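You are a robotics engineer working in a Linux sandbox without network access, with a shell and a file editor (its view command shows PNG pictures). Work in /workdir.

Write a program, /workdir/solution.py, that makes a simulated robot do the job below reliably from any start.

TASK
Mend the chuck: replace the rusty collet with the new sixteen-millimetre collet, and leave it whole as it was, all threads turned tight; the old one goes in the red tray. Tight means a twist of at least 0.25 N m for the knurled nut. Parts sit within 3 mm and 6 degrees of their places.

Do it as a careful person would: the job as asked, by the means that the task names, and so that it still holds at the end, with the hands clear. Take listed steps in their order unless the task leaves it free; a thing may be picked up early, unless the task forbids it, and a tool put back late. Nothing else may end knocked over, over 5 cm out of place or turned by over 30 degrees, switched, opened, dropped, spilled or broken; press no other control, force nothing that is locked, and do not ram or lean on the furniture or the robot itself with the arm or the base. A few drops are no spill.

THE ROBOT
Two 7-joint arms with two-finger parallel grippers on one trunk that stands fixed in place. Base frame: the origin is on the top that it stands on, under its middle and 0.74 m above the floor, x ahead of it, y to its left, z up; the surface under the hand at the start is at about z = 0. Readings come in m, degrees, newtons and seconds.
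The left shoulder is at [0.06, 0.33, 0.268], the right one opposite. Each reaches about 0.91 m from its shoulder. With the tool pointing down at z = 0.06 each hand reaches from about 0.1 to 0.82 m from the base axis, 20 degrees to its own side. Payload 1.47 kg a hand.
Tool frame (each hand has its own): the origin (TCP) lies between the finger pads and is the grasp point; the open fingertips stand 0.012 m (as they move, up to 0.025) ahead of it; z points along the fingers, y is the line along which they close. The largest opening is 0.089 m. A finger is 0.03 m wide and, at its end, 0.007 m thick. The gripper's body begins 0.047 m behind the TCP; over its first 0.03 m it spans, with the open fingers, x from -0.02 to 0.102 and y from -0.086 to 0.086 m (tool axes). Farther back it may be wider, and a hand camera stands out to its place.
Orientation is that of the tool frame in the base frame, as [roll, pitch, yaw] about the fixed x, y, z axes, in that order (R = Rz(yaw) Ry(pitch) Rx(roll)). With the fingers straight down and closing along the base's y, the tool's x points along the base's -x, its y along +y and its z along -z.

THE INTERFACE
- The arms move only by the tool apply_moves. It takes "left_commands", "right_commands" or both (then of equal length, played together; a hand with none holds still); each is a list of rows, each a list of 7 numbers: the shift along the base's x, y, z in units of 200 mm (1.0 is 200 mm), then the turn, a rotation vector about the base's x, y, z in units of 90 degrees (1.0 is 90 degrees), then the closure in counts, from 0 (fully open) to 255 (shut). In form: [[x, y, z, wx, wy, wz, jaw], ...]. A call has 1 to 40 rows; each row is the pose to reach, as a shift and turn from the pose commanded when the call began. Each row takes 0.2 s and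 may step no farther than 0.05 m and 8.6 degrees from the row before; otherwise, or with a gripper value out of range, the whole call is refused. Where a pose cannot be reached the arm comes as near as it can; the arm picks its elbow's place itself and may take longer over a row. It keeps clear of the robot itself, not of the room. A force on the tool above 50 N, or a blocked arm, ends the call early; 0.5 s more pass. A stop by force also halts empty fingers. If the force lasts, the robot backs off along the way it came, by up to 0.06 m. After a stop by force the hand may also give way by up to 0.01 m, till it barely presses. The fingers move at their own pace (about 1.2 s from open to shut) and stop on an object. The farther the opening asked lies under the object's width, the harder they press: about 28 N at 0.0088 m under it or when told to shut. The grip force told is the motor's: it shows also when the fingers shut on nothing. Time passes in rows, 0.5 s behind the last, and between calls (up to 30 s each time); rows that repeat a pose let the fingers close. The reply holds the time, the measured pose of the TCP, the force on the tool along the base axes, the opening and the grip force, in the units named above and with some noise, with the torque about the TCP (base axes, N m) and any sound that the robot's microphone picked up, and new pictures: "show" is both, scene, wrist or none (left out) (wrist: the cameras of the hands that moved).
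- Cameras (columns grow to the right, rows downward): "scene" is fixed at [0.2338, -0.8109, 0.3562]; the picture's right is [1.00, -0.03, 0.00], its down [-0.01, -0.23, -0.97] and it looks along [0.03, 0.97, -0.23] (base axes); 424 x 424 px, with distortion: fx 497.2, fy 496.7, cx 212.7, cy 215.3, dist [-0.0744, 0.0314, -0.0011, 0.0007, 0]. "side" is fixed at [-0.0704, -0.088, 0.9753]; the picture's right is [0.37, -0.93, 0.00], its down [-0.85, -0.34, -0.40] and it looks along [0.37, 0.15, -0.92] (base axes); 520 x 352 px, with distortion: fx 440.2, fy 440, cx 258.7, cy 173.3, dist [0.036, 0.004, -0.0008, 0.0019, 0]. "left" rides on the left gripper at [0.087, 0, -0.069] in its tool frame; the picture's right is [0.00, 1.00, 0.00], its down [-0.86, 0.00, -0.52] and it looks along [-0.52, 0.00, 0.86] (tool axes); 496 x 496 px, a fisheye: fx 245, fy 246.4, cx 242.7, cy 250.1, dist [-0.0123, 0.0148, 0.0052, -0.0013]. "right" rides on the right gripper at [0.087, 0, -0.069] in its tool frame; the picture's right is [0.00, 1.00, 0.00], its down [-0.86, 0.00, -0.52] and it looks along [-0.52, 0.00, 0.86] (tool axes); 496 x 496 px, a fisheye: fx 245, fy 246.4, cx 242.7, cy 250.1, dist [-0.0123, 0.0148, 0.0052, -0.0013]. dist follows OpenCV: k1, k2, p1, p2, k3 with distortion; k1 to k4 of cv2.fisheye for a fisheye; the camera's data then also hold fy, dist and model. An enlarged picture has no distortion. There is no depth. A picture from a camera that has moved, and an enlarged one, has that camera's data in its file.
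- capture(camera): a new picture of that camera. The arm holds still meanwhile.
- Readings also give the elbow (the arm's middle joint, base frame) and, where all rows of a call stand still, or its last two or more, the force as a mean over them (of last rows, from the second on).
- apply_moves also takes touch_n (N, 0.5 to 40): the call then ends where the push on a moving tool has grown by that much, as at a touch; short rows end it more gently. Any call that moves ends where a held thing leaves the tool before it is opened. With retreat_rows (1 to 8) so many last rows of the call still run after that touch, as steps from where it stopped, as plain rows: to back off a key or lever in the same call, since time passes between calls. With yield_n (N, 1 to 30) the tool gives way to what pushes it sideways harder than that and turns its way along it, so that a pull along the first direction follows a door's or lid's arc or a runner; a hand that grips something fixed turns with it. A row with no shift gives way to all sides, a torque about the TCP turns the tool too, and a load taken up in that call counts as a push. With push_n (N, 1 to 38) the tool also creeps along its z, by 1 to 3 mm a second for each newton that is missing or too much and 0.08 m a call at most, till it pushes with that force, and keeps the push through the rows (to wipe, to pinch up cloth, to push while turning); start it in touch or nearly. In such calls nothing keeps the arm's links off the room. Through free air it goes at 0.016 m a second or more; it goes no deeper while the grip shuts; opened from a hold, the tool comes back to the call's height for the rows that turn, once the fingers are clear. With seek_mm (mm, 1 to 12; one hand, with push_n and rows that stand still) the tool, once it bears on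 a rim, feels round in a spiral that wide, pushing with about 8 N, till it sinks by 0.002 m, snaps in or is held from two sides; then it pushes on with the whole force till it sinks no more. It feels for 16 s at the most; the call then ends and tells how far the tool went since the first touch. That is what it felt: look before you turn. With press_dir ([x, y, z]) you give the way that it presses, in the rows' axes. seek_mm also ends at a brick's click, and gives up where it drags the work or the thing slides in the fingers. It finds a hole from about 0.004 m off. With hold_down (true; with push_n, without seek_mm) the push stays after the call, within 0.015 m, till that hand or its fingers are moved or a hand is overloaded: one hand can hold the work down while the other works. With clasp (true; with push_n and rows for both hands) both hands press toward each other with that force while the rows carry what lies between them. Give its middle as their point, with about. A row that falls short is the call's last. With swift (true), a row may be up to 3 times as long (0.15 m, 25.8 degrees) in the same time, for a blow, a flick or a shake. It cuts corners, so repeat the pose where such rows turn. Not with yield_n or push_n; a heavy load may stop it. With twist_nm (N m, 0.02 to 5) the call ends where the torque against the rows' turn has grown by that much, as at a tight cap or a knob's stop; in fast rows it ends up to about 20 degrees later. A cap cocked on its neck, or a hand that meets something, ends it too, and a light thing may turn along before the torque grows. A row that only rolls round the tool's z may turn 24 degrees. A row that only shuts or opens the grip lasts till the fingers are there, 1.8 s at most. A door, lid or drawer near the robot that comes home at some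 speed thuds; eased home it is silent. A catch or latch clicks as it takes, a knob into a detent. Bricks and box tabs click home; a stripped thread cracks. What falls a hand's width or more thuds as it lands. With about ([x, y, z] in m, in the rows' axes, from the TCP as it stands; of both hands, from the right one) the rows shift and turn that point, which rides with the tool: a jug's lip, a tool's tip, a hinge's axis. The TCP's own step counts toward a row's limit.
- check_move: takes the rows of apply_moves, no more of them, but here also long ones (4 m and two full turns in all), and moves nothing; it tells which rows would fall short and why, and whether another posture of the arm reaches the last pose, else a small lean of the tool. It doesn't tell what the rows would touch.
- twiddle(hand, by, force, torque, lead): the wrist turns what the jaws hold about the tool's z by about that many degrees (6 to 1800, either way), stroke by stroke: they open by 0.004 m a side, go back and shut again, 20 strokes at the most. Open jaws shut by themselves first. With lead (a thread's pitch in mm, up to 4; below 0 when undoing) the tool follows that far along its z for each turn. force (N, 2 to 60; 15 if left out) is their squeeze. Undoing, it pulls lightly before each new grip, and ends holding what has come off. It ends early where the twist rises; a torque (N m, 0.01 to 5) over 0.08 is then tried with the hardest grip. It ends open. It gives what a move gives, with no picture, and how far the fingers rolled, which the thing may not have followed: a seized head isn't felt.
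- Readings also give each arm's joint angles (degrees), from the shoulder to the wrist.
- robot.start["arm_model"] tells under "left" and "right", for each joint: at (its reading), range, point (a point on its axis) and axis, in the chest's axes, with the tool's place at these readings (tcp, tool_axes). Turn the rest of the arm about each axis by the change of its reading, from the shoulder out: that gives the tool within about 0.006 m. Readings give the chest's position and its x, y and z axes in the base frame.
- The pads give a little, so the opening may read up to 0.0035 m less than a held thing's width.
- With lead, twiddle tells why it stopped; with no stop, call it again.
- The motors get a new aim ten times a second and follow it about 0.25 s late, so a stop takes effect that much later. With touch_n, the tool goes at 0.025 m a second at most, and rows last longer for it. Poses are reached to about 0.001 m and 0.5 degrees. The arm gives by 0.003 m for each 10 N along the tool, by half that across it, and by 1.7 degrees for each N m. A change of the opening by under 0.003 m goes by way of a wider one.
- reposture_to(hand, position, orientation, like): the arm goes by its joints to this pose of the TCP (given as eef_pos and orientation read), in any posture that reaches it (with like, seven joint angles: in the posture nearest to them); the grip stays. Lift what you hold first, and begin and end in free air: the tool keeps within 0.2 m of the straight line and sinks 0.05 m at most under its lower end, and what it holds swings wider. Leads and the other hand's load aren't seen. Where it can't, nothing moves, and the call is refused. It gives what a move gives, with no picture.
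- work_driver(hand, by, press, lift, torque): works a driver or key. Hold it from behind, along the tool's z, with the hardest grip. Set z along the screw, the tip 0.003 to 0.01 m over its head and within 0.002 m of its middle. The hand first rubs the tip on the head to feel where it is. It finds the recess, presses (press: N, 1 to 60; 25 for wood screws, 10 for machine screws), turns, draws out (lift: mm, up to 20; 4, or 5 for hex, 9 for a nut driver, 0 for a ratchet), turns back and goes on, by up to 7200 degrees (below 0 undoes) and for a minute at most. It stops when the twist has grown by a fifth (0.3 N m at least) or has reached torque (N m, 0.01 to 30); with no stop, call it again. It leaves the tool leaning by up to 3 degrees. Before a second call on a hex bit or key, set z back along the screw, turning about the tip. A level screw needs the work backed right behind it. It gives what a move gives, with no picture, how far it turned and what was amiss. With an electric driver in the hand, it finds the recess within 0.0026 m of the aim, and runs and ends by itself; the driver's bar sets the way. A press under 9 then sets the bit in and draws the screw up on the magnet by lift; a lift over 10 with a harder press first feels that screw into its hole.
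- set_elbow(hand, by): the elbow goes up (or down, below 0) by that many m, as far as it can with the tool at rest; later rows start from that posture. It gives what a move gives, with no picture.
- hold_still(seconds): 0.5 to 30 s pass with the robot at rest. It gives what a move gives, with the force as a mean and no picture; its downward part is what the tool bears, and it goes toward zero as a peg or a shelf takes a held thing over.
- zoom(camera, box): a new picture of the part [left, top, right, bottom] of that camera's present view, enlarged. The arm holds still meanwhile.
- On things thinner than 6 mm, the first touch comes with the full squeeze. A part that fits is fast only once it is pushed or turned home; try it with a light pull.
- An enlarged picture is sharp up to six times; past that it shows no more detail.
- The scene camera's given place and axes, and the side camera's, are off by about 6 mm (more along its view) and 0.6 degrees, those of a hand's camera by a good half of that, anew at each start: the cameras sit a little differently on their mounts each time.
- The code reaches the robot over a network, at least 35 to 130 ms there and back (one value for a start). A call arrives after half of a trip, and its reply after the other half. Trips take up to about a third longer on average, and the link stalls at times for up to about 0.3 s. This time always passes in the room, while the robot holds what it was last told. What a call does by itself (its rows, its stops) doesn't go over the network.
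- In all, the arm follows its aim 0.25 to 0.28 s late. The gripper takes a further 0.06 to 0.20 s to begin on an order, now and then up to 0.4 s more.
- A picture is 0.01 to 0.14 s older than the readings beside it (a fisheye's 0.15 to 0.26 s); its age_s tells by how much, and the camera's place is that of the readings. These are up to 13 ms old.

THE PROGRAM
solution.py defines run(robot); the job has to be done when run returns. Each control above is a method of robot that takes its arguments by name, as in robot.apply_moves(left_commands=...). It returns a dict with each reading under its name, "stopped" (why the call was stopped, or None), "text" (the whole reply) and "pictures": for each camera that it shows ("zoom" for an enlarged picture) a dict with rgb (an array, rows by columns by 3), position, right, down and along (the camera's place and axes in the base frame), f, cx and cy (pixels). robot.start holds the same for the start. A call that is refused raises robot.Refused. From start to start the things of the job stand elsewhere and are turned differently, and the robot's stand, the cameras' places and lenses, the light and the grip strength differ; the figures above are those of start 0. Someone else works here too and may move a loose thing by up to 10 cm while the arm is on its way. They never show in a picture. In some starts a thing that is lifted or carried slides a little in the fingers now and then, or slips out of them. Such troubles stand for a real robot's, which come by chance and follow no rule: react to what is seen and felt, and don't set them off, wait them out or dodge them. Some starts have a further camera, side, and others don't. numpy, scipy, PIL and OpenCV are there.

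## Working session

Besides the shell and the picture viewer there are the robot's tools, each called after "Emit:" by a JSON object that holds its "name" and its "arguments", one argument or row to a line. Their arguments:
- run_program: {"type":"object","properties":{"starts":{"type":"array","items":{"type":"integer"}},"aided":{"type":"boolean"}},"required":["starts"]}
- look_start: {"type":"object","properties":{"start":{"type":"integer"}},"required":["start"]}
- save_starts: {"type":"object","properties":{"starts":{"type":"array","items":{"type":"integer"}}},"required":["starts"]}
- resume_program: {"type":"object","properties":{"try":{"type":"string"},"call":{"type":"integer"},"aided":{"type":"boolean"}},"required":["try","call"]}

Start 0 reads:
time: 0.0
left_eef_pos: [0.3807, 0.0922, 0.2972]
left_orientation: [180.0, 0.0, -179.9]
left_ft_force: [0.2, 0.1, 0.5]
left_moment: [0.0, 0.01, 0.05]
left_finger_gap: 0.0889
left_gripper_force: 0.1
left_joint angles: [37.2, -15.4, -0.6, 121.5, -0.2, 73.9, -143.3]
left_elbow: [0.0396, 0.3483, 0.5636]
right_eef_pos: [0.3791, -0.2651, 0.3464]
right_orientation: [180.0, 0.0, -179.9]
right_ft_force: [0.4, 0.3, -0.4]
right_moment: [0.02, 0.0, -0.02]
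right_finger_gap: 0.0888
right_gripper_force: 0.2
right_joint angles: [73.7, -44.6, -40.3, 123.3, -27.1, 93.2, -139.1]
right_elbow: [0.0424, -0.5121, 0.5051]
chest position: [-0.0001, 0.0001, 0.268]
chest axes: [[1.0, 0.0004, 0.0], [-0.0004, 1.0, 0.0], [0.0, 0.0, 1.0]]
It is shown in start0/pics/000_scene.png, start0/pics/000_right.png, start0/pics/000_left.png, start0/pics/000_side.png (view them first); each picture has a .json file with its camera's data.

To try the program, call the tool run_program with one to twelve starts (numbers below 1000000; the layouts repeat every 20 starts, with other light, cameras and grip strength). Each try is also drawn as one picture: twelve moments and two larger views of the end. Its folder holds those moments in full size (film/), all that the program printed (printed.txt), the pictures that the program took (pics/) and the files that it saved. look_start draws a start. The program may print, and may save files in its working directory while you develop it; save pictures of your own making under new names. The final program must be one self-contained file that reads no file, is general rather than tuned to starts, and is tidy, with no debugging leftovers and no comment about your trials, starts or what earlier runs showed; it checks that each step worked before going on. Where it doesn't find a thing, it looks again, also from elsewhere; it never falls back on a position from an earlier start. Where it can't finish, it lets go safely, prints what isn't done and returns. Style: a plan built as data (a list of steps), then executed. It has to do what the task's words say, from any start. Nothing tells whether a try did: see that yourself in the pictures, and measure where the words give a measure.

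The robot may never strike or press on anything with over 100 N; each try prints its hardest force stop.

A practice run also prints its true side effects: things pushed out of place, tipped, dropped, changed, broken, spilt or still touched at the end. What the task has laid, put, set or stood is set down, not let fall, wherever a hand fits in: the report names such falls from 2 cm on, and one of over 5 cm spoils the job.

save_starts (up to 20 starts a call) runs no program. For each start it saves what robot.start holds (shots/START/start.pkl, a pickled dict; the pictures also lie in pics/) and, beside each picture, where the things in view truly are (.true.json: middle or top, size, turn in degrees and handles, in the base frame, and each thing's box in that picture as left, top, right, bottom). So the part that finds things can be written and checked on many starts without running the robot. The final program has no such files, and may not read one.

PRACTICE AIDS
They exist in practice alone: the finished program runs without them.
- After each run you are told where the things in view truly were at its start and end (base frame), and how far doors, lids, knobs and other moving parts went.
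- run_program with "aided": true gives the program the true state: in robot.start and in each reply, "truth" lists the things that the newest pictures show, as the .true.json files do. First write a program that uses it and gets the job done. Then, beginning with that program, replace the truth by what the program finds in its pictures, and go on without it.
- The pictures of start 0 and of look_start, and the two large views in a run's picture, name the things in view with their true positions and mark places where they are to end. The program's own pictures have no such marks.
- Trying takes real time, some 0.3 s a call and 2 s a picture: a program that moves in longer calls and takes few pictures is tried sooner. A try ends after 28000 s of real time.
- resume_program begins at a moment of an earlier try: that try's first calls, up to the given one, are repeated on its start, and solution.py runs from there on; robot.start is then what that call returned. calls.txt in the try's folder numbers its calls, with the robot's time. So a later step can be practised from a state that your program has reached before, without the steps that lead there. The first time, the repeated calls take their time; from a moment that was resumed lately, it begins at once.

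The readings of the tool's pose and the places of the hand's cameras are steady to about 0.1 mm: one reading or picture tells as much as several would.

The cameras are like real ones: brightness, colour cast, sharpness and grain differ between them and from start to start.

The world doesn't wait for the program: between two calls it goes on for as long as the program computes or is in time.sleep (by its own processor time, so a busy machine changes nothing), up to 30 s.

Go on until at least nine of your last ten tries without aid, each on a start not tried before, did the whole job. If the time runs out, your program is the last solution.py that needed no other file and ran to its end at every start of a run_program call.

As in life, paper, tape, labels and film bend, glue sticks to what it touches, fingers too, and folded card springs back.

```bash
cd /workdir; ls -laR . | head -50; cat start0/pics/*.json; nproc; free -g; python3 -c "import cv2, numpy, scipy; print(cv2.__version__, numpy.__version__, scipy.__version__)"; pip list 2>/dev/null
```

```text
.:
total 16
drwxr-xr-x  4 agent agent 4096 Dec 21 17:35 .
drwxr-xr-x 22 root  root  4096 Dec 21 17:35 ..
drwxr-xr-x  2 agent agent 4096 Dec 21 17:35 pics
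drwxr-xr-x  3 agent agent 4096 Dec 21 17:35 start0

./pics:
total 8
drwxr-xr-x 2 agent agent 4096 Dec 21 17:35 .
drwxr-xr-x 4 agent agent 4096 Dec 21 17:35 ..

./start0:
total 12
drwxr-xr-x 3 agent agent 4096 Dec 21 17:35 .
drwxr-xr-x 4 agent agent 4096 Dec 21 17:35 ..
drwxr-xr-x 2 agent agent 4096 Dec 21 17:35 pics

./start0/pics:
total 1060
drwxr-xr-x 2 agent agent   4096 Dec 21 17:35 .
drwxr-xr-x 3 agent agent   4096 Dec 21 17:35 ..
-rw-r--r-- 1 agent agent    273 Jan  1  1970 000_left.json
-rw-r--r-- 1 agent agent 292912 Jan  1  1970 000_left.png
-rw-r--r-- 1 agent agent    274 Jan  1  1970 000_right.json
-rw-r--r-- 1 agent agent 292421 Jan  1  1970 000_right.png
-rw-r--r-- 1 agent agent    276 Jan  1  1970 000_scene.json
-rw-r--r-- 1 agent agent 226363 Jan  1  1970 000_scene.png
-rw-r--r-- 1 agent agent    272 Jan  1  1970 000_side.json
-rw-r--r-- 1 agent agent 239268 Jan  1  1970 000_side.png
{"position": [0.2946, 0.0933, 0.3664], "right": [0.001, 1.0, -0.0003], "down": [0.8558, -0.0007, 0.5174], "along": [0.5174, -0.0009, -0.8558], "f": 245.0, "cx": 242.7, "cy": 250.1, "fy": 246.4, "dist": [-0.0123, 0.0148, 0.0052, -0.0013], "model": "fisheye", "age_s": 0.176}{"position": [0.2926, -0.2647, 0.415], "right": [0.0007, 1.0, -0.0002], "down": [0.8554, -0.0005, 0.5179], "along": [0.5179, -0.0005, -0.8554], "f": 245.0, "cx": 242.7, "cy": 250.1, "fy": 246.4, "dist": [-0.0123, 0.0148, 0.0052, -0.0013], "model": "fisheye", "age_s": 0.188}{"position": [0.2338, -0.8109, 0.3562], "right": [0.9995, -0.0329, 0.0], "down": [-0.0077, -0.2347, -0.972], "along": [0.032, 0.9715, -0.2348], "f": 497.2, "cx": 212.7, "cy": 215.3, "fy": 496.7, "dist": [-0.0744, 0.0314, -0.0011, 0.0007, 0], "model": "radial", "age_s": 0.022}{"position": [-0.0704, -0.088, 0.9753], "right": [0.3735, -0.9276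, 0.0], "down": [-0.8496, -0.342, -0.4016], "along": [0.3725, 0.15, -0.9158], "f": 440.2, "cx": 258.7, "cy": 173.3, "fy": 440.0, "dist": [0.036, 0.004, -0.0008, 0.0019, 0], "model": "radial", "age_s": 0.029}2
               total        used        free      shared  buff/cache   available
Mem:               3           0           3           0           0           3
Swap:              0           0           0
4.12.0 2.3.5 1.16.1
```

View /workdir/start0/pics/000_scene.png

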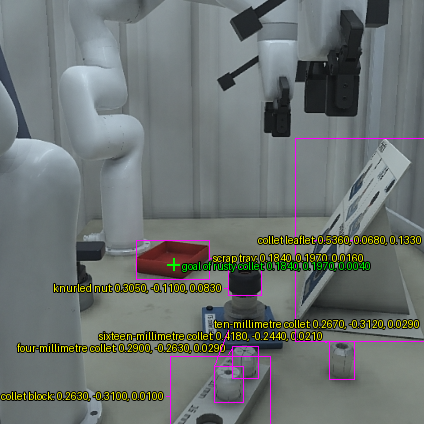

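View /workdir/start0/pics/000_right.png

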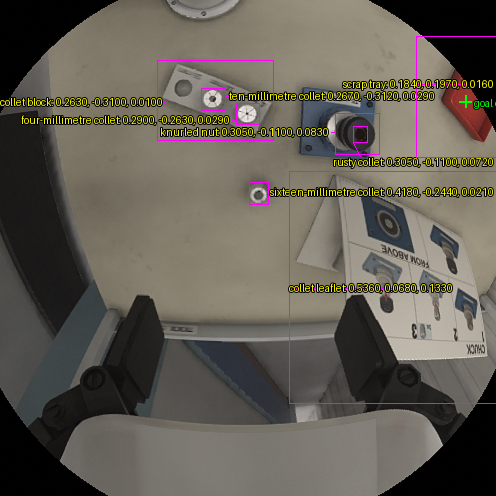

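View /workdir/start0/pics/000_left.png

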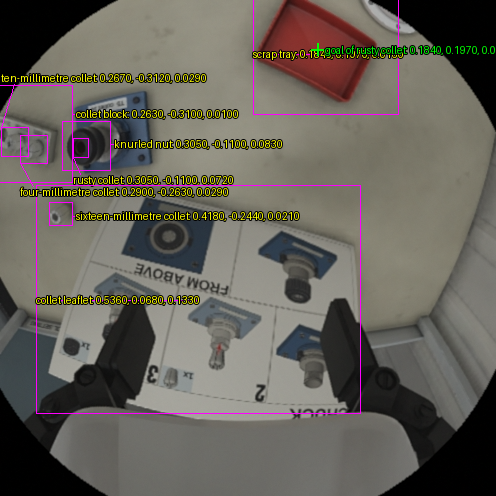

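View /workdir/start0/pics/000_side.png

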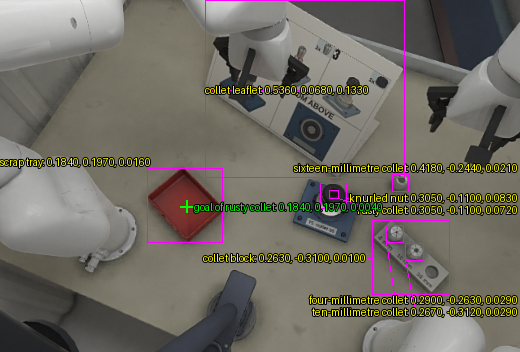

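Emit:
{"name": "save_starts", "arguments": {
  "starts": [0,1,2,3,4,5,6,7,8,9,10,11,12,13,14,15,16,17,18,19]
}}

```text
shots/0: start.pkl, pics/000_scene.true.json, pics/000_right.true.json, pics/000_left.true.json, pics/000_side.true.json
shots/1: start.pkl, pics/000_scene.true.json, pics/000_right.true.json, pics/000_left.true.json, pics/000_side.true.json
shots/2: start.pkl, pics/000_scene.true.json, pics/000_right.true.json, pics/000_left.true.json, pics/000_side.true.json
shots/3: start.pkl, pics/000_scene.true.json, pics/000_right.true.json, pics/000_left.true.json, pics/000_side.true.json
shots/4: start.pkl, pics/000_scene.true.json, pics/000_right.true.json, pics/000_left.true.json, pics/000_side.true.json
shots/5: start.pkl, pics/000_scene.true.json, pics/000_right.true.json, pics/000_left.true.json, pics/000_side.true.json
shots/6: start.pkl, pics/000_scene.true.json, pics/000_right.true.json, pics/000_left.true.json, pics/000_side.true.json
shots/7: start.pkl, pics/000_scene.true.json, pics/000_right.true.json, pics/000_left.true.json, pics/000_side.true.json
shots/8: start.pkl, pics/000_scene.true.json, pics/000_right.true.json, pics/000_left.true.json, pics/000_side.true.json
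shots/9: start.pkl, pics/000_scene.true.json, pics/000_right.true.json, pics/000_left.true.json, pics/000_side.true.json
shots/10: start.pkl, pics/000_scene.true.json, pics/000_right.true.json, pics/000_left.true.json, pics/000_side.true.json
shots/11: start.pkl, pics/000_scene.true.json, pics/000_right.true.json, pics/000_left.true.json, pics/000_side.true.json
shots/12: start.pkl, pics/000_scene.true.json, pics/000_right.true.json, pics/000_left.true.json, pics/000_side.true.json
shots/13: start.pkl, pics/000_scene.true.json, pics/000_right.true.json, pics/000_left.true.json, pics/000_side.true.json
shots/14: start.pkl, pics/000_scene.true.json, pics/000_right.true.json, pics/000_left.true.json, pics/000_side.true.json
shots/15: start.pkl, pics/000_scene.true.json, pics/000_right.true.json, pics/000_left.true.json, pics/000_side.true.json
shots/16: start.pkl, pics/000_scene.true.json, pics/000_right.true.json, pics/000_left.true.json, pics/000_side.true.json
shots/17: start.pkl, pics/000_scene.true.json, pics/000_right.true.json, pics/000_left.true.json, pics/000_side.true.json
shots/18: start.pkl, pics/000_scene.true.json, pics/000_right.true.json, pics/000_left.true.json, pics/000_side.true.json
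shots/19: start.pkl, pics/000_scene.true.json, pics/000_right.true.json, pics/000_left.true.json, pics/000_side.true.json
```

```bash
cd /workdir; ls -R shots/0; cat shots/0/pics/000_side.true.json; echo; python3 -c "
import pickle
d=pickle.load(open('shots/0/start.pkl','rb'))
for k,v in d.items():
    if k=='pictures':
        for c,p in v.items(): print(c,{a:(b if a!='rgb' else b.shape) for a,b in p.items()})
    else: print(k,repr(v))
"
```

```text
shots/0:
pics
start.pkl

shots/0/pics:
000_left.json
000_left.png
000_left.true.json
000_right.json
000_right.png
000_right.true.json
000_scene.json
000_scene.png
000_scene.true.json
000_side.json
000_side.png
000_side.true.json
{"time_s": 0.0, "things": [{"name": "sixteen-millimetre collet", "centre": [0.418, -0.244, 0.021], "size": [0.032, 0.032, 0.041], "yaw": -34.0, "tilt": 0, "foot_top_z": [0.0, 0.041], "box": [392, 174, 408, 191]}, {"name": "knurled nut", "centre": [0.305, -0.11, 0.083], "size": [0.05, 0.05, 0.028], "yaw": -90.0, "tilt": 0, "foot_top_z": [0.069, 0.097], "box": [320, 183, 346, 208]}, {"name": "rusty collet", "centre": [0.305, -0.11, 0.072], "size": [0.032, 0.032, 0.041], "yaw": -90.0, "tilt": 0, "foot_top_z": [0.051, 0.092], "box": [329, 190, 338, 198]}, {"name": "red tray", "top": [0.184, 0.197, 0.004], "size": [0.132, 0.102], "yaw": -114.0}, {"name": "collet leaflet", "centre": [0.536, 0.068, 0.133], "size": [0.42, 0.193, 0.265], "yaw": -106.0, "tilt": 0, "foot_top_z": [0.0, 0.265], "box": [205, 0, 404, 177]}, {"name": "four-millimetre collet", "centre": [0.29, -0.263, 0.029], "size": [0.032, 0.032, 0.041], "yaw": -115.0, "tilt": 0, "foot_top_z": [0.008, 0.049], "box": [386, 225, 403, 242]}, {"name": "ten-millimetre collet", "centre": [0.267, -0.312, 0.029], "size": [0.032, 0.032, 0.041], "yaw": -98.0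, "tilt": 0, "foot_top_z": [0.008, 0.049], "box": [405, 243, 423, 260]}, {"name": "collet block", "centre": [0.263, -0.31, 0.01], "size": [0.16, 0.06, 0.02], "yaw": -115.0, "tilt": 0, "foot_top_z": [0.0, 0.02], "box": [372, 220, 449, 294]}, {"name": "scrap tray", "centre": [0.184, 0.197, 0.016], "size": [0.14, 0.11, 0.032], "yaw": -114.0, "tilt": 0, "foot_top_z": [0.0, 0.032], "box": [147, 168, 222, 242]}]}
stopped None
text 'time: 0.0\nleft_eef_pos: [0.3807, 0.0922, 0.2972]\nleft_orientation: [180.0, 0.0, -179.9]\nleft_ft_force: [0.2, 0.1, 0.5]\nleft_moment: [0.0, 0.01, 0.05]\nleft_finger_gap: 0.0889\nleft_gripper_force: 0.1\nleft_joint angles: [37.2, -15.4, -0.6, 121.5, -0.2, 73.9, -143.3]\nleft_elbow: [0.0396, 0.3483, 0.5636]\nright_eef_pos: [0.3791, -0.2651, 0.3464]\nright_orientation: [180.0, 0.0, -179.9]\nright_ft_force: [0.4, 0.3, -0.4]\nright_moment: [0.02, 0.0, -0.02]\nright_finger_gap: 0.0888\nright_gripper_force: 0.2\nright_joint angles: [73.7, -44.6, -40.3, 123.3, -27.1, 93.2, -139.1]\nright_elbow: [0.0424, -0.5121, 0.5051]\nchest position: [-0.0001, 0.0001, 0.268]\nchest axes: [[1.0, 0.0004, 0.0], [-0.0004, 1.0, 0.0], [0.0, 0.0, 1.0]]'
time 0.0
left_eef_pos [0.3807, 0.0922, 0.2972]
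left_orientation [180.0, 0.0, -179.9]
left_ft_force [0.2, 0.1, 0.5]
left_moment [0.0, 0.01, 0.05]
left_finger_gap 0.0889
left_gripper_force 0.1
left_joint angles [37.2, -15.4, -0.6, 121.5, -0.2, 73.9, -143.3]
left_elbow [0.0396, 0.3483, 0.5636]
right_eef_pos [0.3791, -0.2651, 0.3464]
right_orientation [180.0, 0.0, -179.9]
right_ft_force [0.4, 0.3, -0.4]
right_moment [0.02, 0.0, -0.02]
right_finger_gap 0.0888
right_gripper_force 0.2
right_joint angles [73.7, -44.6, -40.3, 123.3, -27.1, 93.2, -139.1]
right_elbow [0.0424, -0.5121, 0.5051]
chest position [-0.0001, 0.0001, 0.268]
chest axes [[1.0, 0.0004, 0.0], [-0.0004, 1.0, 0.0], [0.0, 0.0, 1.0]]
scene {'position': array([ 0.2338, -0.8109,  0.3562]), 'right': array([ 0.9995, -0.0329,  0.    ]), 'down': array([-0.0077, -0.2347, -0.972 ]), 'along': array([ 0.032 ,  0.9715, -0.2348]), 'f': 497.2, 'cx': 212.7, 'cy': 215.3, 'fy': 496.7, 'dist': array([-0.0744,  0.0314, -0.0011,  0.0007,  0.    ]), 'model': 'radial', 'age_s': 0.022, 'rgb': (424, 424, 3)}
right {'position': array([ 0.2926, -0.2647,  0.415 ]), 'right': array([ 7.e-04,  1.e+00, -2.e-04]), 'down': array([ 8.554e-01, -5.000e-04,  5.179e-01]), 'along': array([ 5.179e-01, -5.000e-04, -8.554e-01]), 'f': 245.0, 'cx': 242.7, 'cy': 250.1, 'fy': 246.4, 'dist': array([-0.0123,  0.0148,  0.0052, -0.0013]), 'model': 'fisheye', 'age_s': 0.188, 'rgb': (496, 496, 3)}
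left {'position': array([0.2946, 0.0933, 0.3664]), 'right': array([ 1.e-03,  1.e+00, -3.e-04]), 'down': array([ 8.558e-01, -7.000e-04,  5.174e-01]), 'along': array([ 0.5174, -0.0009, -0.8558]), 'f': 245.0, 'cx': 242.7, 'cy': 250.1, 'fy': 246.4, 'dist': array([-0.0123,  0.0148,  0.0052, -0.0013]), 'model': 'fisheye', 'age_s': 0.176, 'rgb': (496, 496, 3)}
side {'position': array([-0.0704, -0.088 ,  0.9753]), 'right': array([ 0.3735, -0.9276,  0.    ]), 'down': array([-0.8496, -0.342 , -0.4016]), 'along': array([ 0.3725,  0.15  , -0.9158]), 'f': 440.2, 'cx': 258.7, 'cy': 173.3, 'fy': 440.0, 'dist': array([ 0.036 ,  0.004 , -0.0008,  0.0019,  0.    ]), 'model': 'radial', 'age_s': 0.029, 'rgb': (352, 520, 3)}
arm_model {'left': {'at': [37.24, -15.44, -0.6, 121.51, -0.17, 73.92, -143.26], 'range': [[-175.0, 175.0], [-116.0, 118.0], [-175.0, 175.0], [-3.0, 181.0], [-175.0, 175.0], [-95.0, 178.0], [-175.0, 175.0]], 'point': [[0.06, 0.33, 0.0], [0.06, 0.33, 0.0], [-0.0021, 0.3772, 0.2825], [0.0385, 0.347, 0.2964], [0.3197, 0.1377, 0.2761], [0.3197, 0.1377, 0.2761], [0.3806, 0.0922, 0.1791]], 'axis': [[0.0, 0.0, -1.0], [0.6052, 0.7961, 0.0], [0.212, -0.1612, -0.9639], [0.5971, 0.8021, -0.0028], [-0.7703, 0.5744, 0.2768], [0.5978, 0.8017, 0.0], [-0.0001, 0.0, 1.0]], 'slides': [False, False, False, False, False, False, False], 'tcp': [0.3806, 0.0922, 0.0293], 'tool_axes': [[-1.0, -0.0005, -0.0001], [-0.0005, 1.0, 0.0], [0.0001, 0.0, -1.0]]}, 'right': {'at': [73.68, -44.6, -40.28, 123.28, -27.07, 93.23, -139.15], 'range': [[-175.0, 175.0], [-116.0, 118.0], [-175.0, 175.0], [-3.0, 181.0], [-175.0, 175.0], [-95.0, 178.0], [-175.0, 175.0]], 'point': [[0.06, -0.33, 0.0], [0.06, -0.33, 0.0], [0.0022, -0.5274, 0.2087], [0.0428, -0.5096, 0.2368], [0.3213, -0.3149, 0.3253], [0.3213, -0.3149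, 0.3253], [0.3789, -0.2652, 0.2283]], 'axis': [[0.0, 0.0, 1.0], [-0.9597, 0.281, 0.0], [-0.1973, -0.6738, 0.7121], [-0.6028, 0.6562, 0.454], [0.7546, 0.6537, 0.0571], [-0.6547, 0.7559, -0.0003], [0.0007, 0.0002, -1.0]], 'slides': [False, False, False, False, False, False, False], 'tcp': [0.379, -0.2651, 0.0785], 'tool_axes': [[-1.0, -0.0008, -0.0007], [-0.0008, 1.0, 0.0002], [0.0007, 0.0002, -1.0]]}}
```

```bash
cd /workdir; python3 -c "
import json,glob,pickle
for s in range(20):
    T={}
    for f in glob.glob(f'shots/{s}/pics/*.true.json'):
        j=json.load(open(f))
        things=j if isinstance(j,list) else j.get('things',j)
        for t in things: T[t['name']]=t
    d=pickle.load(open(f'shots/{s}/start.pkl','rb'))
    print(s,d['left_eef_pos'],d['right_eef_pos'],d['pictures']['scene']['position'],d['pictures']['side']['position'])
    for n,t in sorted(T.items()): print('   ',{k:v for k,v in t.items() if k not in('box',)})
" | head -150
```

```text
0 [0.3807, 0.0922, 0.2972] [0.3791, -0.2651, 0.3464] [ 0.2338 -0.8109  0.3562] [-0.0704 -0.088   0.9753]
    {'name': 'collet block', 'centre': [0.263, -0.31, 0.01], 'size': [0.16, 0.06, 0.02], 'yaw': -115.0, 'tilt': 0, 'foot_top_z': [0.0, 0.02]}
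    {'name': 'collet leaflet', 'centre': [0.536, 0.068, 0.133], 'size': [0.42, 0.193, 0.265], 'yaw': -106.0, 'tilt': 0, 'foot_top_z': [0.0, 0.265]}
    {'name': 'four-millimetre collet', 'centre': [0.29, -0.263, 0.029], 'size': [0.032, 0.032, 0.041], 'yaw': -115.0, 'tilt': 0, 'foot_top_z': [0.008, 0.049]}
    {'name': 'knurled nut', 'centre': [0.305, -0.11, 0.083], 'size': [0.05, 0.05, 0.028], 'yaw': -90.0, 'tilt': 0, 'foot_top_z': [0.069, 0.097]}
    {'name': 'red tray', 'top': [0.184, 0.197, 0.004], 'size': [0.132, 0.102], 'yaw': -114.0}
    {'name': 'rusty collet', 'centre': [0.305, -0.11, 0.072], 'size': [0.032, 0.032, 0.041], 'yaw': -90.0, 'tilt': 0, 'foot_top_z': [0.051, 0.092]}
    {'name': 'scrap tray', 'centre': [0.184, 0.197, 0.016], 'size': [0.14, 0.11, 0.032], 'yaw': -114.0, 'tilt': 0, 'foot_top_z': [0.0, 0.032]}
    {'name': 'sixteen-millimetre collet', 'centre': [0.418, -0.244, 0.021], 'size': [0.032, 0.032, 0.041], 'yaw': -34.0, 'tilt': 0, 'foot_top_z': [0.0, 0.041]}
    {'name': 'ten-millimetre collet', 'centre': [0.267, -0.312, 0.029], 'size': [0.032, 0.032, 0.041], 'yaw': -98.0, 'tilt': 0, 'foot_top_z': [0.008, 0.049]}
1 [0.3874, 0.0572, 0.3167] [0.3321, -0.3226, 0.3555] [ 0.7163 -0.611   0.4911] [-0.0024  0.1232  1.014 ]
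    {'name': 'collet block', 'centre': [0.204, -0.348, 0.01], 'size': [0.16, 0.06, 0.02], 'yaw': -106.0, 'tilt': 0, 'foot_top_z': [0.0, 0.02]}
    {'name': 'collet leaflet', 'centre': [0.527, -0.179, 0.133], 'size': [0.42, 0.193, 0.265], 'yaw': -97.0, 'tilt': 0, 'foot_top_z': [0.0, 0.265]}
    {'name': 'four-millimetre collet', 'centre': [0.223, -0.298, 0.029], 'size': [0.032, 0.032, 0.041], 'yaw': -106.0, 'tilt': 0, 'foot_top_z': [0.008, 0.049]}
    {'name': 'knurled nut', 'centre': [0.305, -0.16, 0.083], 'size': [0.05, 0.05, 0.028], 'yaw': -90.0, 'tilt': 0, 'foot_top_z': [0.069, 0.097]}
    {'name': 'red tray', 'top': [0.357, 0.235, 0.004], 'size': [0.132, 0.102], 'yaw': -121.0}
    {'name': 'rusty collet', 'centre': [0.305, -0.16, 0.072], 'size': [0.032, 0.032, 0.041], 'yaw': -90.0, 'tilt': 0, 'foot_top_z': [0.051, 0.092]}
    {'name': 'scrap tray', 'centre': [0.357, 0.235, 0.016], 'size': [0.14, 0.11, 0.032], 'yaw': -121.0, 'tilt': 0, 'foot_top_z': [0.0, 0.032]}
    {'name': 'sixteen-millimetre collet', 'centre': [0.202, -0.197, 0.021], 'size': [0.032, 0.032, 0.041], 'yaw': 70.0, 'tilt': 0, 'foot_top_z': [0.0, 0.041]}
    {'name': 'ten-millimetre collet', 'centre': [0.208, -0.35, 0.029], 'size': [0.032, 0.032, 0.041], 'yaw': -89.0, 'tilt': 0, 'foot_top_z': [0.008, 0.049]}
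2 [0.3895, 0.0396, 0.3016] [0.3389, -0.1962, 0.3594] [-0.0088 -0.6752  0.4647] [0.1599 0.0927 0.9714]
    {'name': 'collet block', 'centre': [0.255, -0.318, 0.01], 'size': [0.16, 0.06, 0.02], 'yaw': -103.0, 'tilt': 0, 'foot_top_z': [0.0, 0.02]}
    {'name': 'collet leaflet', 'centre': [0.604, -0.133, 0.133], 'size': [0.42, 0.193, 0.265], 'yaw': -104.0, 'tilt': 0, 'foot_top_z': [0.0, 0.265]}
    {'name': 'four-millimetre collet', 'centre': [0.271, -0.266, 0.029], 'size': [0.032, 0.032, 0.041], 'yaw': -103.0, 'tilt': 0, 'foot_top_z': [0.008, 0.049]}
    {'name': 'knurled nut', 'centre': [0.305, -0.11, 0.083], 'size': [0.05, 0.05, 0.028], 'yaw': -90.0, 'tilt': 0, 'foot_top_z': [0.069, 0.097]}
    {'name': 'red tray', 'top': [0.305, 0.181, 0.004], 'size': [0.132, 0.102], 'yaw': -105.0}
    {'name': 'rusty collet', 'centre': [0.305, -0.11, 0.072], 'size': [0.032, 0.032, 0.041], 'yaw': -90.0, 'tilt': 0, 'foot_top_z': [0.051, 0.092]}
    {'name': 'scrap tray', 'centre': [0.305, 0.181, 0.016], 'size': [0.14, 0.11, 0.032], 'yaw': -105.0, 'tilt': 0, 'foot_top_z': [0.0, 0.032]}
    {'name': 'sixteen-millimetre collet', 'centre': [0.372, -0.211, 0.021], 'size': [0.032, 0.032, 0.041], 'yaw': -146.0, 'tilt': 0, 'foot_top_z': [0.0, 0.041]}
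    {'name': 'ten-millimetre collet', 'centre': [0.258, -0.319, 0.029], 'size': [0.032, 0.032, 0.041], 'yaw': -86.0, 'tilt': 0, 'foot_top_z': [0.008, 0.049]}
3 [0.3859, 0.0665, 0.3182] [0.3839, -0.2585, 0.3058] [ 0.0538 -1.113   0.49  ] [-0.0077  0.0419  0.9233]
    {'name': 'collet block', 'centre': [0.202, -0.294, 0.01], 'size': [0.16, 0.06, 0.02], 'yaw': -72.0, 'tilt': 0, 'foot_top_z': [0.0, 0.02]}
    {'name': 'collet leaflet', 'centre': [0.583, 0.03, 0.133], 'size': [0.42, 0.193, 0.265], 'yaw': -79.0, 'tilt': 0, 'foot_top_z': [0.0, 0.265]}
    {'name': 'four-millimetre collet', 'centre': [0.189, -0.242, 0.029], 'size': [0.032, 0.032, 0.041], 'yaw': -72.0, 'tilt': 0, 'foot_top_z': [0.008, 0.049]}
    {'name': 'knurled nut', 'centre': [0.305, -0.11, 0.083], 'size': [0.05, 0.05, 0.028], 'yaw': -90.0, 'tilt': 0, 'foot_top_z': [0.069, 0.097]}
    {'name': 'red tray', 'top': [0.291, 0.152, 0.004], 'size': [0.132, 0.102], 'yaw': -113.0}
    {'name': 'rusty collet', 'centre': [0.305, -0.11, 0.072], 'size': [0.032, 0.032, 0.041], 'yaw': -90.0, 'tilt': 0, 'foot_top_z': [0.051, 0.092]}
    {'name': 'scrap tray', 'centre': [0.291, 0.152, 0.016], 'size': [0.14, 0.11, 0.032], 'yaw': -113.0, 'tilt': 0, 'foot_top_z': [0.0, 0.032]}
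    {'name': 'sixteen-millimetre collet', 'centre': [0.37, -0.264, 0.021], 'size': [0.032, 0.032, 0.041], 'yaw': 97.0, 'tilt': 0, 'foot_top_z': [0.0, 0.041]}
    {'name': 'ten-millimetre collet', 'centre': [0.206, -0.293, 0.029], 'size': [0.032, 0.032, 0.041], 'yaw': -55.0, 'tilt': 0, 'foot_top_z': [0.008, 0.049]}
4 [0.4622, 0.0266, 0.3233] [0.1007, -0.7284, 0.3278] [-0.2387 -1.4618  0.4493] [ 0.596  -0.21    1.0803]
    {'name': 'collet block', 'centre': [0.413, -0.272, 0.01], 'size': [0.16, 0.06, 0.02], 'yaw': -90.0, 'tilt': 0, 'foot_top_z': [0.0, 0.02]}
    {'name': 'collet leaflet', 'centre': [0.566, -0.047, 0.133], 'size': [0.42, 0.193, 0.265], 'yaw': -91.0, 'tilt': 0, 'foot_top_z': [0.0, 0.265]}
    {'name': 'four-millimetre collet', 'centre': [0.417, -0.218, 0.029], 'size': [0.032, 0.032, 0.041], 'yaw': -90.0, 'tilt': 0, 'foot_top_z': [0.008, 0.049]}
    {'name': 'knurled nut', 'centre': [0.305, -0.11, 0.083], 'size': [0.05, 0.05, 0.028], 'yaw': -90.0, 'tilt': 0, 'foot_top_z': [0.069, 0.097]}
    {'name': 'red tray', 'top': [0.198, 0.15, 0.004], 'size': [0.132, 0.102], 'yaw': -104.0}
    {'name': 'rusty collet', 'centre': [0.305, -0.11, 0.072], 'size': [0.032, 0.032, 0.041], 'yaw': -90.0, 'tilt': 0, 'foot_top_z': [0.051, 0.092]}
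    {'name': 'scrap tray', 'centre': [0.198, 0.15, 0.016], 'size': [0.14, 0.11, 0.032], 'yaw': -104.0, 'tilt': 0, 'foot_top_z': [0.0, 0.032]}
    {'name': 'sixteen-millimetre collet', 'centre': [0.197, -0.4, 0.021], 'size': [0.032, 0.032, 0.041], 'yaw': 55.0, 'tilt': 0, 'foot_top_z': [0.0, 0.041]}
    {'name': 'ten-millimetre collet', 'centre': [0.417, -0.272, 0.029], 'size': [0.032, 0.032, 0.041], 'yaw': -73.0, 'tilt': 0, 'foot_top_z': [0.008, 0.049]}
5 [0.3715, 0.1241, 0.3259] [0.3752, -0.2706, 0.3279] [-0.0797 -1.0414  0.4138] [ 0.0961 -0.2021  0.9537]
    {'name': 'collet block', 'centre': [0.193, -0.258, 0.01], 'size': [0.16, 0.06, 0.02], 'yaw': -80.0, 'tilt': 0, 'foot_top_z': [0.0, 0.02]}
    {'name': 'collet leaflet', 'centre': [0.596, -0.022, 0.133], 'size': [0.42, 0.193, 0.265], 'yaw': -84.0, 'tilt': 0, 'foot_top_z': [0.0, 0.265]}
    {'name': 'four-millimetre collet', 'centre': [0.188, -0.204, 0.029], 'size': [0.032, 0.032, 0.041], 'yaw': -80.0, 'tilt': 0, 'foot_top_z': [0.008, 0.049]}
    {'name': 'knurled nut', 'centre': [0.305, -0.11, 0.083], 'size': [0.05, 0.05, 0.028], 'yaw': -90.0, 'tilt': 0, 'foot_top_z': [0.069, 0.097]}
    {'name': 'red tray', 'top': [0.324, 0.296, 0.004], 'size': [0.132, 0.102], 'yaw': -84.0}
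    {'name': 'rusty collet', 'centre': [0.305, -0.11, 0.072], 'size': [0.032, 0.032, 0.041], 'yaw': -90.0, 'tilt': 0, 'foot_top_z': [0.051, 0.092]}
    {'name': 'scrap tray', 'centre': [0.324, 0.296, 0.016], 'size': [0.14, 0.11, 0.032], 'yaw': -84.0, 'tilt': 0, 'foot_top_z': [0.0, 0.032]}
    {'name': 'sixteen-millimetre collet', 'centre': [0.372, -0.219, 0.021], 'size': [0.032, 0.032, 0.041], 'yaw': -20.0, 'tilt': 0, 'foot_top_z': [0.0, 0.041]}
    {'name': 'ten-millimetre collet', 'centre': [0.197, -0.257, 0.029], 'size': [0.032, 0.032, 0.041], 'yaw': -63.0, 'tilt': 0, 'foot_top_z': [0.008, 0.049]}
6 [0.3837, 0.078, 0.3293] [0.3771, -0.2684, 0.3172] [ 0.2407 -0.7517  0.4293] [ 0.0272 -0.0392  0.9794]
    {'name': 'collet block', 'centre': [0.389, -0.319, 0.01], 'size': [0.16, 0.06, 0.02], 'yaw': -60.0, 'tilt': 0, 'foot_top_z': [0.0, 0.02]}
    {'name': 'collet leaflet', 'centre': [0.534, 0.082, 0.133], 'size': [0.42, 0.193, 0.265], 'yaw': -75.0, 'tilt': 0, 'foot_top_z': [0.0, 0.265]}
    {'name': 'four-millimetre collet', 'centre': [0.366, -0.27, 0.029], 'size': [0.032, 0.032, 0.041], 'yaw': -60.0, 'tilt': 0, 'foot_top_z': [0.008, 0.049]}
    {'name': 'knurled nut', 'centre': [0.305, -0.11, 0.083], 'size': [0.05, 0.05, 0.028], 'yaw': -90.0, 'tilt': 0, 'foot_top_z': [0.069, 0.097]}
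    {'name': 'red tray', 'top': [0.199, 0.216, 0.004], 'size': [0.132, 0.102], 'yaw': -64.0}
    {'name': 'rusty collet', 'centre': [0.305, -0.11, 0.072], 'size': [0.032, 0.032, 0.041], 'yaw': -90.0, 'tilt': 0, 'foot_top_z': [0.051, 0.092]}
    {'name': 'scrap tray', 'centre': [0.199, 0.216, 0.016], 'size': [0.14, 0.11, 0.032], 'yaw': -64.0, 'tilt': 0, 'foot_top_z': [0.0, 0.032]}
    {'name': 'sixteen-millimetre collet', 'centre': [0.161, -0.137, 0.021], 'size': [0.032, 0.032, 0.041], 'yaw': -47.0, 'tilt': 0, 'foot_top_z': [0.0, 0.041]}
    {'name': 'ten-millimetre collet', 'centre': [0.393, -0.317, 0.029], 'size': [0.032, 0.032, 0.041], 'yaw': -43.0, 'tilt': 0, 'foot_top_z': [0.008, 0.049]}
7 [0.462, 0.0302, 0.3698] [0.4859, -0.396, 0.3132] [-0.2405 -1.1266  0.5921] [ 0.0116 -0.0334  1.0728]
    {'name': 'collet block', 'centre': [0.278, -0.351, 0.01], 'size': [0.16, 0.06, 0.02], 'yaw': -103.0, 'tilt': 0, 'foot_top_z': [0.0, 0.02]}
    {'name': 'collet leaflet', 'centre': [0.518, -0.013, 0.133], 'size': [0.42, 0.193, 0.265], 'yaw': -95.0, 'tilt': 0, 'foot_top_z': [0.0, 0.265]}
    {'name': 'four-millimetre collet', 'centre': [0.294, -0.299, 0.029], 'size': [0.032, 0.032, 0.041], 'yaw': -103.0, 'tilt': 0, 'foot_top_z': [0.008, 0.049]}
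    {'name': 'knurled nut', 'centre': [0.255, -0.16, 0.083], 'size': [0.05, 0.05, 0.028], 'yaw': -90.0, 'tilt': 0, 'foot_top_z': [0.069, 0.097]}
    {'name': 'red tray', 'top': [0.222, 0.242, 0.004], 'size': [0.132, 0.102], 'yaw': -54.0}
    {'name': 'rusty collet', 'centre': [0.255, -0.16, 0.072], 'size': [0.032, 0.032, 0.041], 'yaw': -90.0, 'tilt': 0, 'foot_top_z': [0.051, 0.092]}
    {'name': 'sixteen-millimetre collet', 'centre': [0.26, -0.06, 0.021], 'size': [0.032, 0.032, 0.041], 'yaw': 82.0, 'tilt': 0, 'foot_top_z': [0.0, 0.041]}
    {'name': 'ten-millimetre collet', 'centre': [0.282, -0.352, 0.029], 'size': [0.032, 0.032, 0.041], 'yaw': -86.0, 'tilt': 0, 'foot_top_z': [0.008, 0.049]}
8 [0.5015, 0.4131, 0.2855] [0.5066, -0.0552, 0.3442] [-0.6256 -0.0016  0.3971] [-0.0271  0.1509  1.0424]
    {'name': 'collet leaflet', 'centre': [0.522, 0.037, 0.133], 'size': [0.42, 0.193, 0.265], 'yaw': -125.0, 'tilt': 0, 'foot_top_z': [0.0, 0.265]}
    {'name': 'four-millimetre collet', 'centre': [0.192, -0.065, 0.029], 'size': [0.032, 0.032, 0.041], 'yaw': -110.0, 'tilt': 0, 'foot_top_z': [0.008, 0.049]}
    {'name': 'knurled nut', 'centre': [0.209, 0.06, 0.083], 'size': [0.05, 0.05, 0.028], 'yaw': -135.0, 'tilt': 0, 'foot_top_z': [0.069, 0.097]}
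    {'name': 'red tray', 'top': [0.378, 0.389, 0.004], 'size': [0.132, 0.102], 'yaw': -130.0}
    {'name': 'rusty collet', 'centre': [0.209, 0.06, 0.072], 'size': [0.032, 0.032, 0.041], 'yaw': -135.0, 'tilt': 0, 'foot_top_z': [0.051, 0.092]}
    {'name': 'scrap tray', 'centre': [0.378, 0.389, 0.016], 'size': [0.14, 0.11, 0.032], 'yaw': -130.0, 'tilt': 0, 'foot_top_z': [0.0, 0.032]}
    {'name': 'sixteen-millimetre collet', 'centre': [0.05, -0.209, 0.021], 'size': [0.032, 0.032, 0.041], 'yaw': 44.0, 'tilt': 0, 'foot_top_z': [0.0, 0.041]}
9 [0.3681, 0.1338, 0.3403] [0.4266, -0.1795, 0.3113] [ 0.5941 -1.0225  0.6891] [-0.0149 -0.1959  1.0124]
    {'name': 'collet block', 'centre': [0.344, -0.186, 0.01], 'size': [0.16, 0.06, 0.02], 'yaw': -116.0, 'tilt': 0, 'foot_top_z': [0.0, 0.02]}
    {'name': 'collet leaflet', 'centre': [0.555, -0.034, 0.133], 'size': [0.42, 0.193, 0.265], 'yaw': -85.0, 'tilt': 0, 'foot_top_z': [0.0, 0.265]}
    {'name': 'four-millimetre collet', 'centre': [0.371, -0.139, 0.029], 'size': [0.032, 0.032, 0.041], 'yaw': -116.0, 'tilt': 0, 'foot_top_z': [0.008, 0.049]}
    {'name': 'knurled nut', 'centre': [0.255, -0.01, 0.083], 'size': [0.05, 0.05, 0.028], 'yaw': -90.0, 'tilt': 0, 'foot_top_z': [0.069, 0.097]}
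    {'name': 'red tray', 'top': [0.356, 0.336, 0.004], 'size': [0.132, 0.102], 'yaw': -58.0}
    {'name': 'rusty collet', 'centre': [0.255, -0.01, 0.072], 'size': [0.032, 0.032, 0.041], 'yaw': -90.0, 'tilt': 0, 'foot_top_z': [0.051, 0.092]}
    {'name': 'scrap tray', 'centre': [0.356, 0.336, 0.016], 'size': [0.14, 0.11, 0.032], 'yaw': -58.0, 'tilt': 0, 'foot_top_z': [0.0, 0.032]}
    {'name': 'sixteen-millimetre collet', 'centre': [0.242, -0.295, 0.021], 'size': [0.032, 0.032, 0.041], 'yaw': -84.0, 'tilt': 0, 'foot_top_z': [0.0, 0.041]}
    {'name': 'ten-millimetre collet', 'centre': [0.347, -0.187, 0.029], 'size': [0.032, 0.032, 0.041], 'yaw': -99.0, 'tilt': 0, 'foot_top_z': [0.008, 0.049]}
10 [0.3286, 0.2129, 0.366] [0.3879, -0.0548, 0.3087] [ 0.1301 -0.6102  0.3554] [-0.0194  0.2438  0.996 ]
    {'name': 'collet block', 'centre': [0.315, -0.188, 0.01], 'size': [0.16, 0.06, 0.02], 'yaw': -104.0, 'tilt': 0, 'foot_top_z': [0.0, 0.02]}
    {'name': 'collet leaflet', 'centre': [0.547, 0.087, 0.133], 'size': [0.42, 0.193, 0.265], 'yaw': -89.0, 'tilt': 0, 'foot_top_z': [0.0, 0.265]}
    {'name': 'four-millimetre collet', 'centre': [0.332, -0.136, 0.029], 'size': [0.032, 0.032, 0.041], 'yaw': -104.0, 'tilt': 0, 'foot_top_z': [0.008, 0.049]}
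    {'name': 'knurled nut', 'centre': [0.305, -0.01, 0.083], 'size': [0.05, 0.05, 0.028], 'yaw': -90.0, 'tilt': 0, 'foot_top_z': [0.069, 0.097]}
    {'name': 'red tray', 'top': [0.226, 0.406, 0.004], 'size': [0.132, 0.102], 'yaw': -125.0}
    {'name': 'rusty collet', 'centre': [0.305, -0.01, 0.072], 'size': [0.032, 0.032, 0.041], 'yaw': -90.0, 'tilt': 0, 'foot_top_z': [0.051, 0.092]}
    {'name': 'scrap tray', 'centre': [0.226, 0.406, 0.016], 'size': [0.14, 0.11, 0.032], 'yaw': -125.0, 'tilt': 0, 'foot_top_z': [0.0, 0.032]}
    {'name': 'sixteen-millimetre collet', 'centre': [0.39, -0.062, 0.021], 'size': [0.032, 0.032, 0.041], 'yaw': -61.0, 'tilt': 0, 'foot_top_z': [0.0, 0.041]}
    {'name': 'ten-millimetre collet', 'centre': [0.319, -0.189, 0.029], 'size': [0.032, 0.032, 0.041], 'yaw': -87.0, 'tilt': 0, 'foot_top_z': [0.008, 0.049]}
11 [0.3911, -0.0173, 0.366] [0.0684, -0.7303, 0.3572] [ 0.4502 -1.0777  0.6002] [-0.3501 -0.0979  1.4377]
    {'name': 'collet leaflet', 'centre': [0.471, -0.189, 0.133], 'size': [0.42, 0.193, 0.265], 'yaw': -85.0, 'tilt': 0, 'foot_top_z': [0.0, 0.265]}
    {'name': 'four-millimetre collet', 'centre': [0.301, -0.29, 0.029], 'size': [0.032, 0.032, 0.041], 'yaw': -106.0, 'tilt': 0, 'foot_top_z': [0.008, 0.049]}
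    {'name': 'knurled nut', 'centre': [0.205, -0.16, 0.083], 'size': [0.05, 0.05, 0.028], 'yaw': -90.0, 'tilt': 0, 'foot_top_z': [0.069, 0.097]}
    {'name': 'red tray', 'top': [0.175, 0.23, 0.004], 'size': [0.132, 0.102], 'yaw': -93.0}
    {'name': 'rusty collet', 'centre': [0.205, -0.16, 0.072], 'size': [0.032, 0.032, 0.041], 'yaw': -90.0, 'tilt': 0, 'foot_top_z': [0.051, 0.092]}
    {'name': 'sixteen-millimetre collet', 'centre': [0.173, -0.483, 0.021], 'size': [0.032, 0.032, 0.041], 'yaw': -90.0, 'tilt': 0, 'foot_top_z': [0.0, 0.041]}
12 [0.3176, 0.0419, 0.3737] [0.3616, -0.2885, 0.3325] [-0.0107 -0.7962  0.3616] [-0.036  -0.0431  0.9722]
    {'name': 'collet block', 'centre': [0.379, -0.32, 0.01], 'size': [0.16, 0.06, 0.02], 'yaw': -95.0, 'tilt': 0, 'foot_top_z': [0.0, 0.02]}
    {'name': 'collet leaflet', 'centre': [0.526, 0.012, 0.133], 'size': [0.42, 0.193, 0.265], 'yaw': -91.0, 'tilt': 0, 'foot_top_z': [0.0, 0.265]}
    {'name': 'four-millimetre collet', 'centre': [0.387, -0.266, 0.029], 'size': [0.032, 0.032, 0.041], 'yaw': -95.0, 'tilt': 0, 'foot_top_z': [0.008, 0.049]}
    {'name': 'knurled nut', 'centre': [0.305, -0.11, 0.083], 'size': [0.05, 0.05, 0.028], 'yaw': -90.0, 'tilt': 0, 'foot_top_z': [0.069, 0.097]}
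    {'name': 'red tray', 'top': [0.166, 0.142, 0.004], 'size': [0.132, 0.102], 'yaw': -63.0}
    {'name': 'rusty collet', 'centre': [0.305, -0.11, 0.072], 'size': [0.032, 0.032, 0.041], 'yaw': -90.0, 'tilt': 0, 'foot_top_z': [0.051, 0.092]}
    {'name': 'scrap tray', 'centre': [0.166, 0.142, 0.016], 'size': [0.14, 0.11, 0.032], 'yaw': -63.0, 'tilt': 0, 'foot_top_z': [0.0, 0.032]}
    {'name': 'sixteen-millimetre collet', 'centre': [0.319, -0.191, 0.021], 'size': [0.032, 0.032, 0.041], 'yaw': -171.0, 'tilt': 0, 'foot_top_z': [0.0, 0.041]}
    {'name': 'ten-millimetre collet', 'centre': [0.383, -0.32, 0.029], 'size': [0.032, 0.032, 0.041], 'yaw': -78.0, 'tilt': 0, 'foot_top_z': [0.008, 0.049]}
13 [0.4616, -0.0338, 0.2516] [0.4011, -0.4227, 0.3089] [ 0.3485 -0.9163  0.4901] [0.0847 0.067  1.0219]
    {'name': 'collet block', 'centre': [0.318, -0.377, 0.01], 'size': [0.16, 0.06, 0.02], 'yaw': -74.0, 'tilt': 0, 'foot_top_z': [0.0, 0.02]}
    {'name': 'collet leaflet', 'centre': [0.565, -0.079, 0.133], 'size': [0.42, 0.193, 0.265], 'yaw': -110.0, 'tilt': 0, 'foot_top_z': [0.0, 0.265]}
    {'name': 'four-millimetre collet', 'centre': [0.307, -0.324, 0.029], 'size': [0.032, 0.032, 0.041], 'yaw': -74.0, 'tilt': 0, 'foot_top_z': [0.008, 0.049]}
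    {'name': 'knurled nut', 'centre': [0.305, -0.16, 0.083], 'size': [0.05, 0.05, 0.028], 'yaw': -90.0, 'tilt': 0, 'foot_top_z': [0.069, 0.097]}
    {'name': 'red tray', 'top': [0.195, 0.098, 0.004], 'size': [0.132, 0.102], 'yaw': -113.0}
    {'name': 'rusty collet', 'centre': [0.305, -0.16, 0.072], 'size': [0.032, 0.032, 0.041], 'yaw': -90.0, 'tilt': 0, 'foot_top_z': [0.051, 0.092]}
    {'name': 'scrap tray', 'centre': [0.195, 0.098, 0.016], 'size': [0.14, 0.11, 0.032], 'yaw': -113.0, 'tilt': 0, 'foot_top_z': [0.0, 0.032]}
    {'name': 'sixteen-millimetre collet', 'centre': [0.172, -0.171, 0.021], 'size': [0.032, 0.032, 0.041], 'yaw': 168.0, 'tilt': 0, 'foot_top_z': [0.0, 0.041]}
    {'name': 'ten-millimetre collet', 'centre': [0.322, -0.376, 0.029], 'size': [0.032, 0.032, 0.041], 'yaw': -57.0, 'tilt': 0, 'foot_top_z': [0.008, 0.049]}
14 [0.3526, 0.535, 0.3755] [0.3901, 0.0348, 0.3521] [-0.9781 -0.6079  0.4538] [0.0408 0.2573 1.008 ]
    {'name': 'collet leaflet', 'centre': [0.559, 0.127, 0.133], 'size': [0.42, 0.193, 0.265], 'yaw': -126.0, 'tilt': 0, 'foot_top_z': [0.0, 0.265]}
    {'name': 'four-millimetre collet', 'centre': [0.144, 0.157, 0.029], 'size': [0.032, 0.032, 0.041], 'yaw': -125.0, 'tilt': 0, 'foot_top_z': [0.008, 0.049]}
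    {'name': 'knurled nut', 'centre': [0.279, 0.131, 0.083], 'size': [0.05, 0.05, 0.028], 'yaw': -135.0, 'tilt': 0, 'foot_top_z': [0.069, 0.097]}
    {'name': 'red tray', 'top': [0.499, 0.505, 0.004], 'size': [0.132, 0.102], 'yaw': -129.0}
    {'name': 'rusty collet', 'centre': [0.279, 0.131, 0.072], 'size': [0.032, 0.032, 0.041], 'yaw': -135.0, 'tilt': 0, 'foot_top_z': [0.051, 0.092]}
    {'name': 'scrap tray', 'centre': [0.499, 0.505, 0.016], 'size': [0.14, 0.11, 0.032], 'yaw': -129.0, 'tilt': 0, 'foot_top_z': [0.0, 0.032]}
    {'name': 'sixteen-millimetre collet', 'centre': [0.235, -0.031, 0.021], 'size': [0.032, 0.032, 0.041], 'yaw': 66.0, 'tilt': 0, 'foot_top_z': [0.0, 0.041]}
    {'name': 'ten-millimetre collet', 'centre': [0.113, 0.113, 0.029], 'size': [0.032, 0.032, 0.041], 'yaw': -108.0, 'tilt': 0, 'foot_top_z': [0.008, 0.049]}
15 [0.3617, 0.2887, 0.3435] [0.3884, -0.0505, 0.2854] [ 0.2463 -0.6141  0.495 ] [-0.0043  0.1407  0.9812]
    {'name': 'collet block', 'centre': [0.19, -0.144, 0.01], 'size': [0.16, 0.06, 0.02], 'yaw': -64.0, 'tilt': 0, 'foot_top_z': [0.0, 0.02]}
    {'name': 'collet leaflet', 'centre': [0.588, 0.063, 0.133], 'size': [0.42, 0.193, 0.265], 'yaw': -79.0, 'tilt': 0, 'foot_top_z': [0.0, 0.265]}
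    {'name': 'four-millimetre collet', 'centre': [0.17, -0.093, 0.029], 'size': [0.032, 0.032, 0.041], 'yaw': -64.0, 'tilt': 0, 'foot_top_z': [0.008, 0.049]}
    {'name': 'knurled nut', 'centre': [0.305, 0.04, 0.083], 'size': [0.05, 0.05, 0.028], 'yaw': -90.0, 'tilt': 0, 'foot_top_z': [0.069, 0.097]}
    {'name': 'red tray', 'top': [0.388, 0.39, 0.004], 'size': [0.132, 0.102], 'yaw': -84.0}
    {'name': 'rusty collet', 'centre': [0.305, 0.04, 0.072], 'size': [0.032, 0.032, 0.041], 'yaw': -90.0, 'tilt': 0, 'foot_top_z': [0.051, 0.092]}Exception ignored on flushing sys.stdout:
BrokenPipeError: [Errno 32] Broken pipe
```

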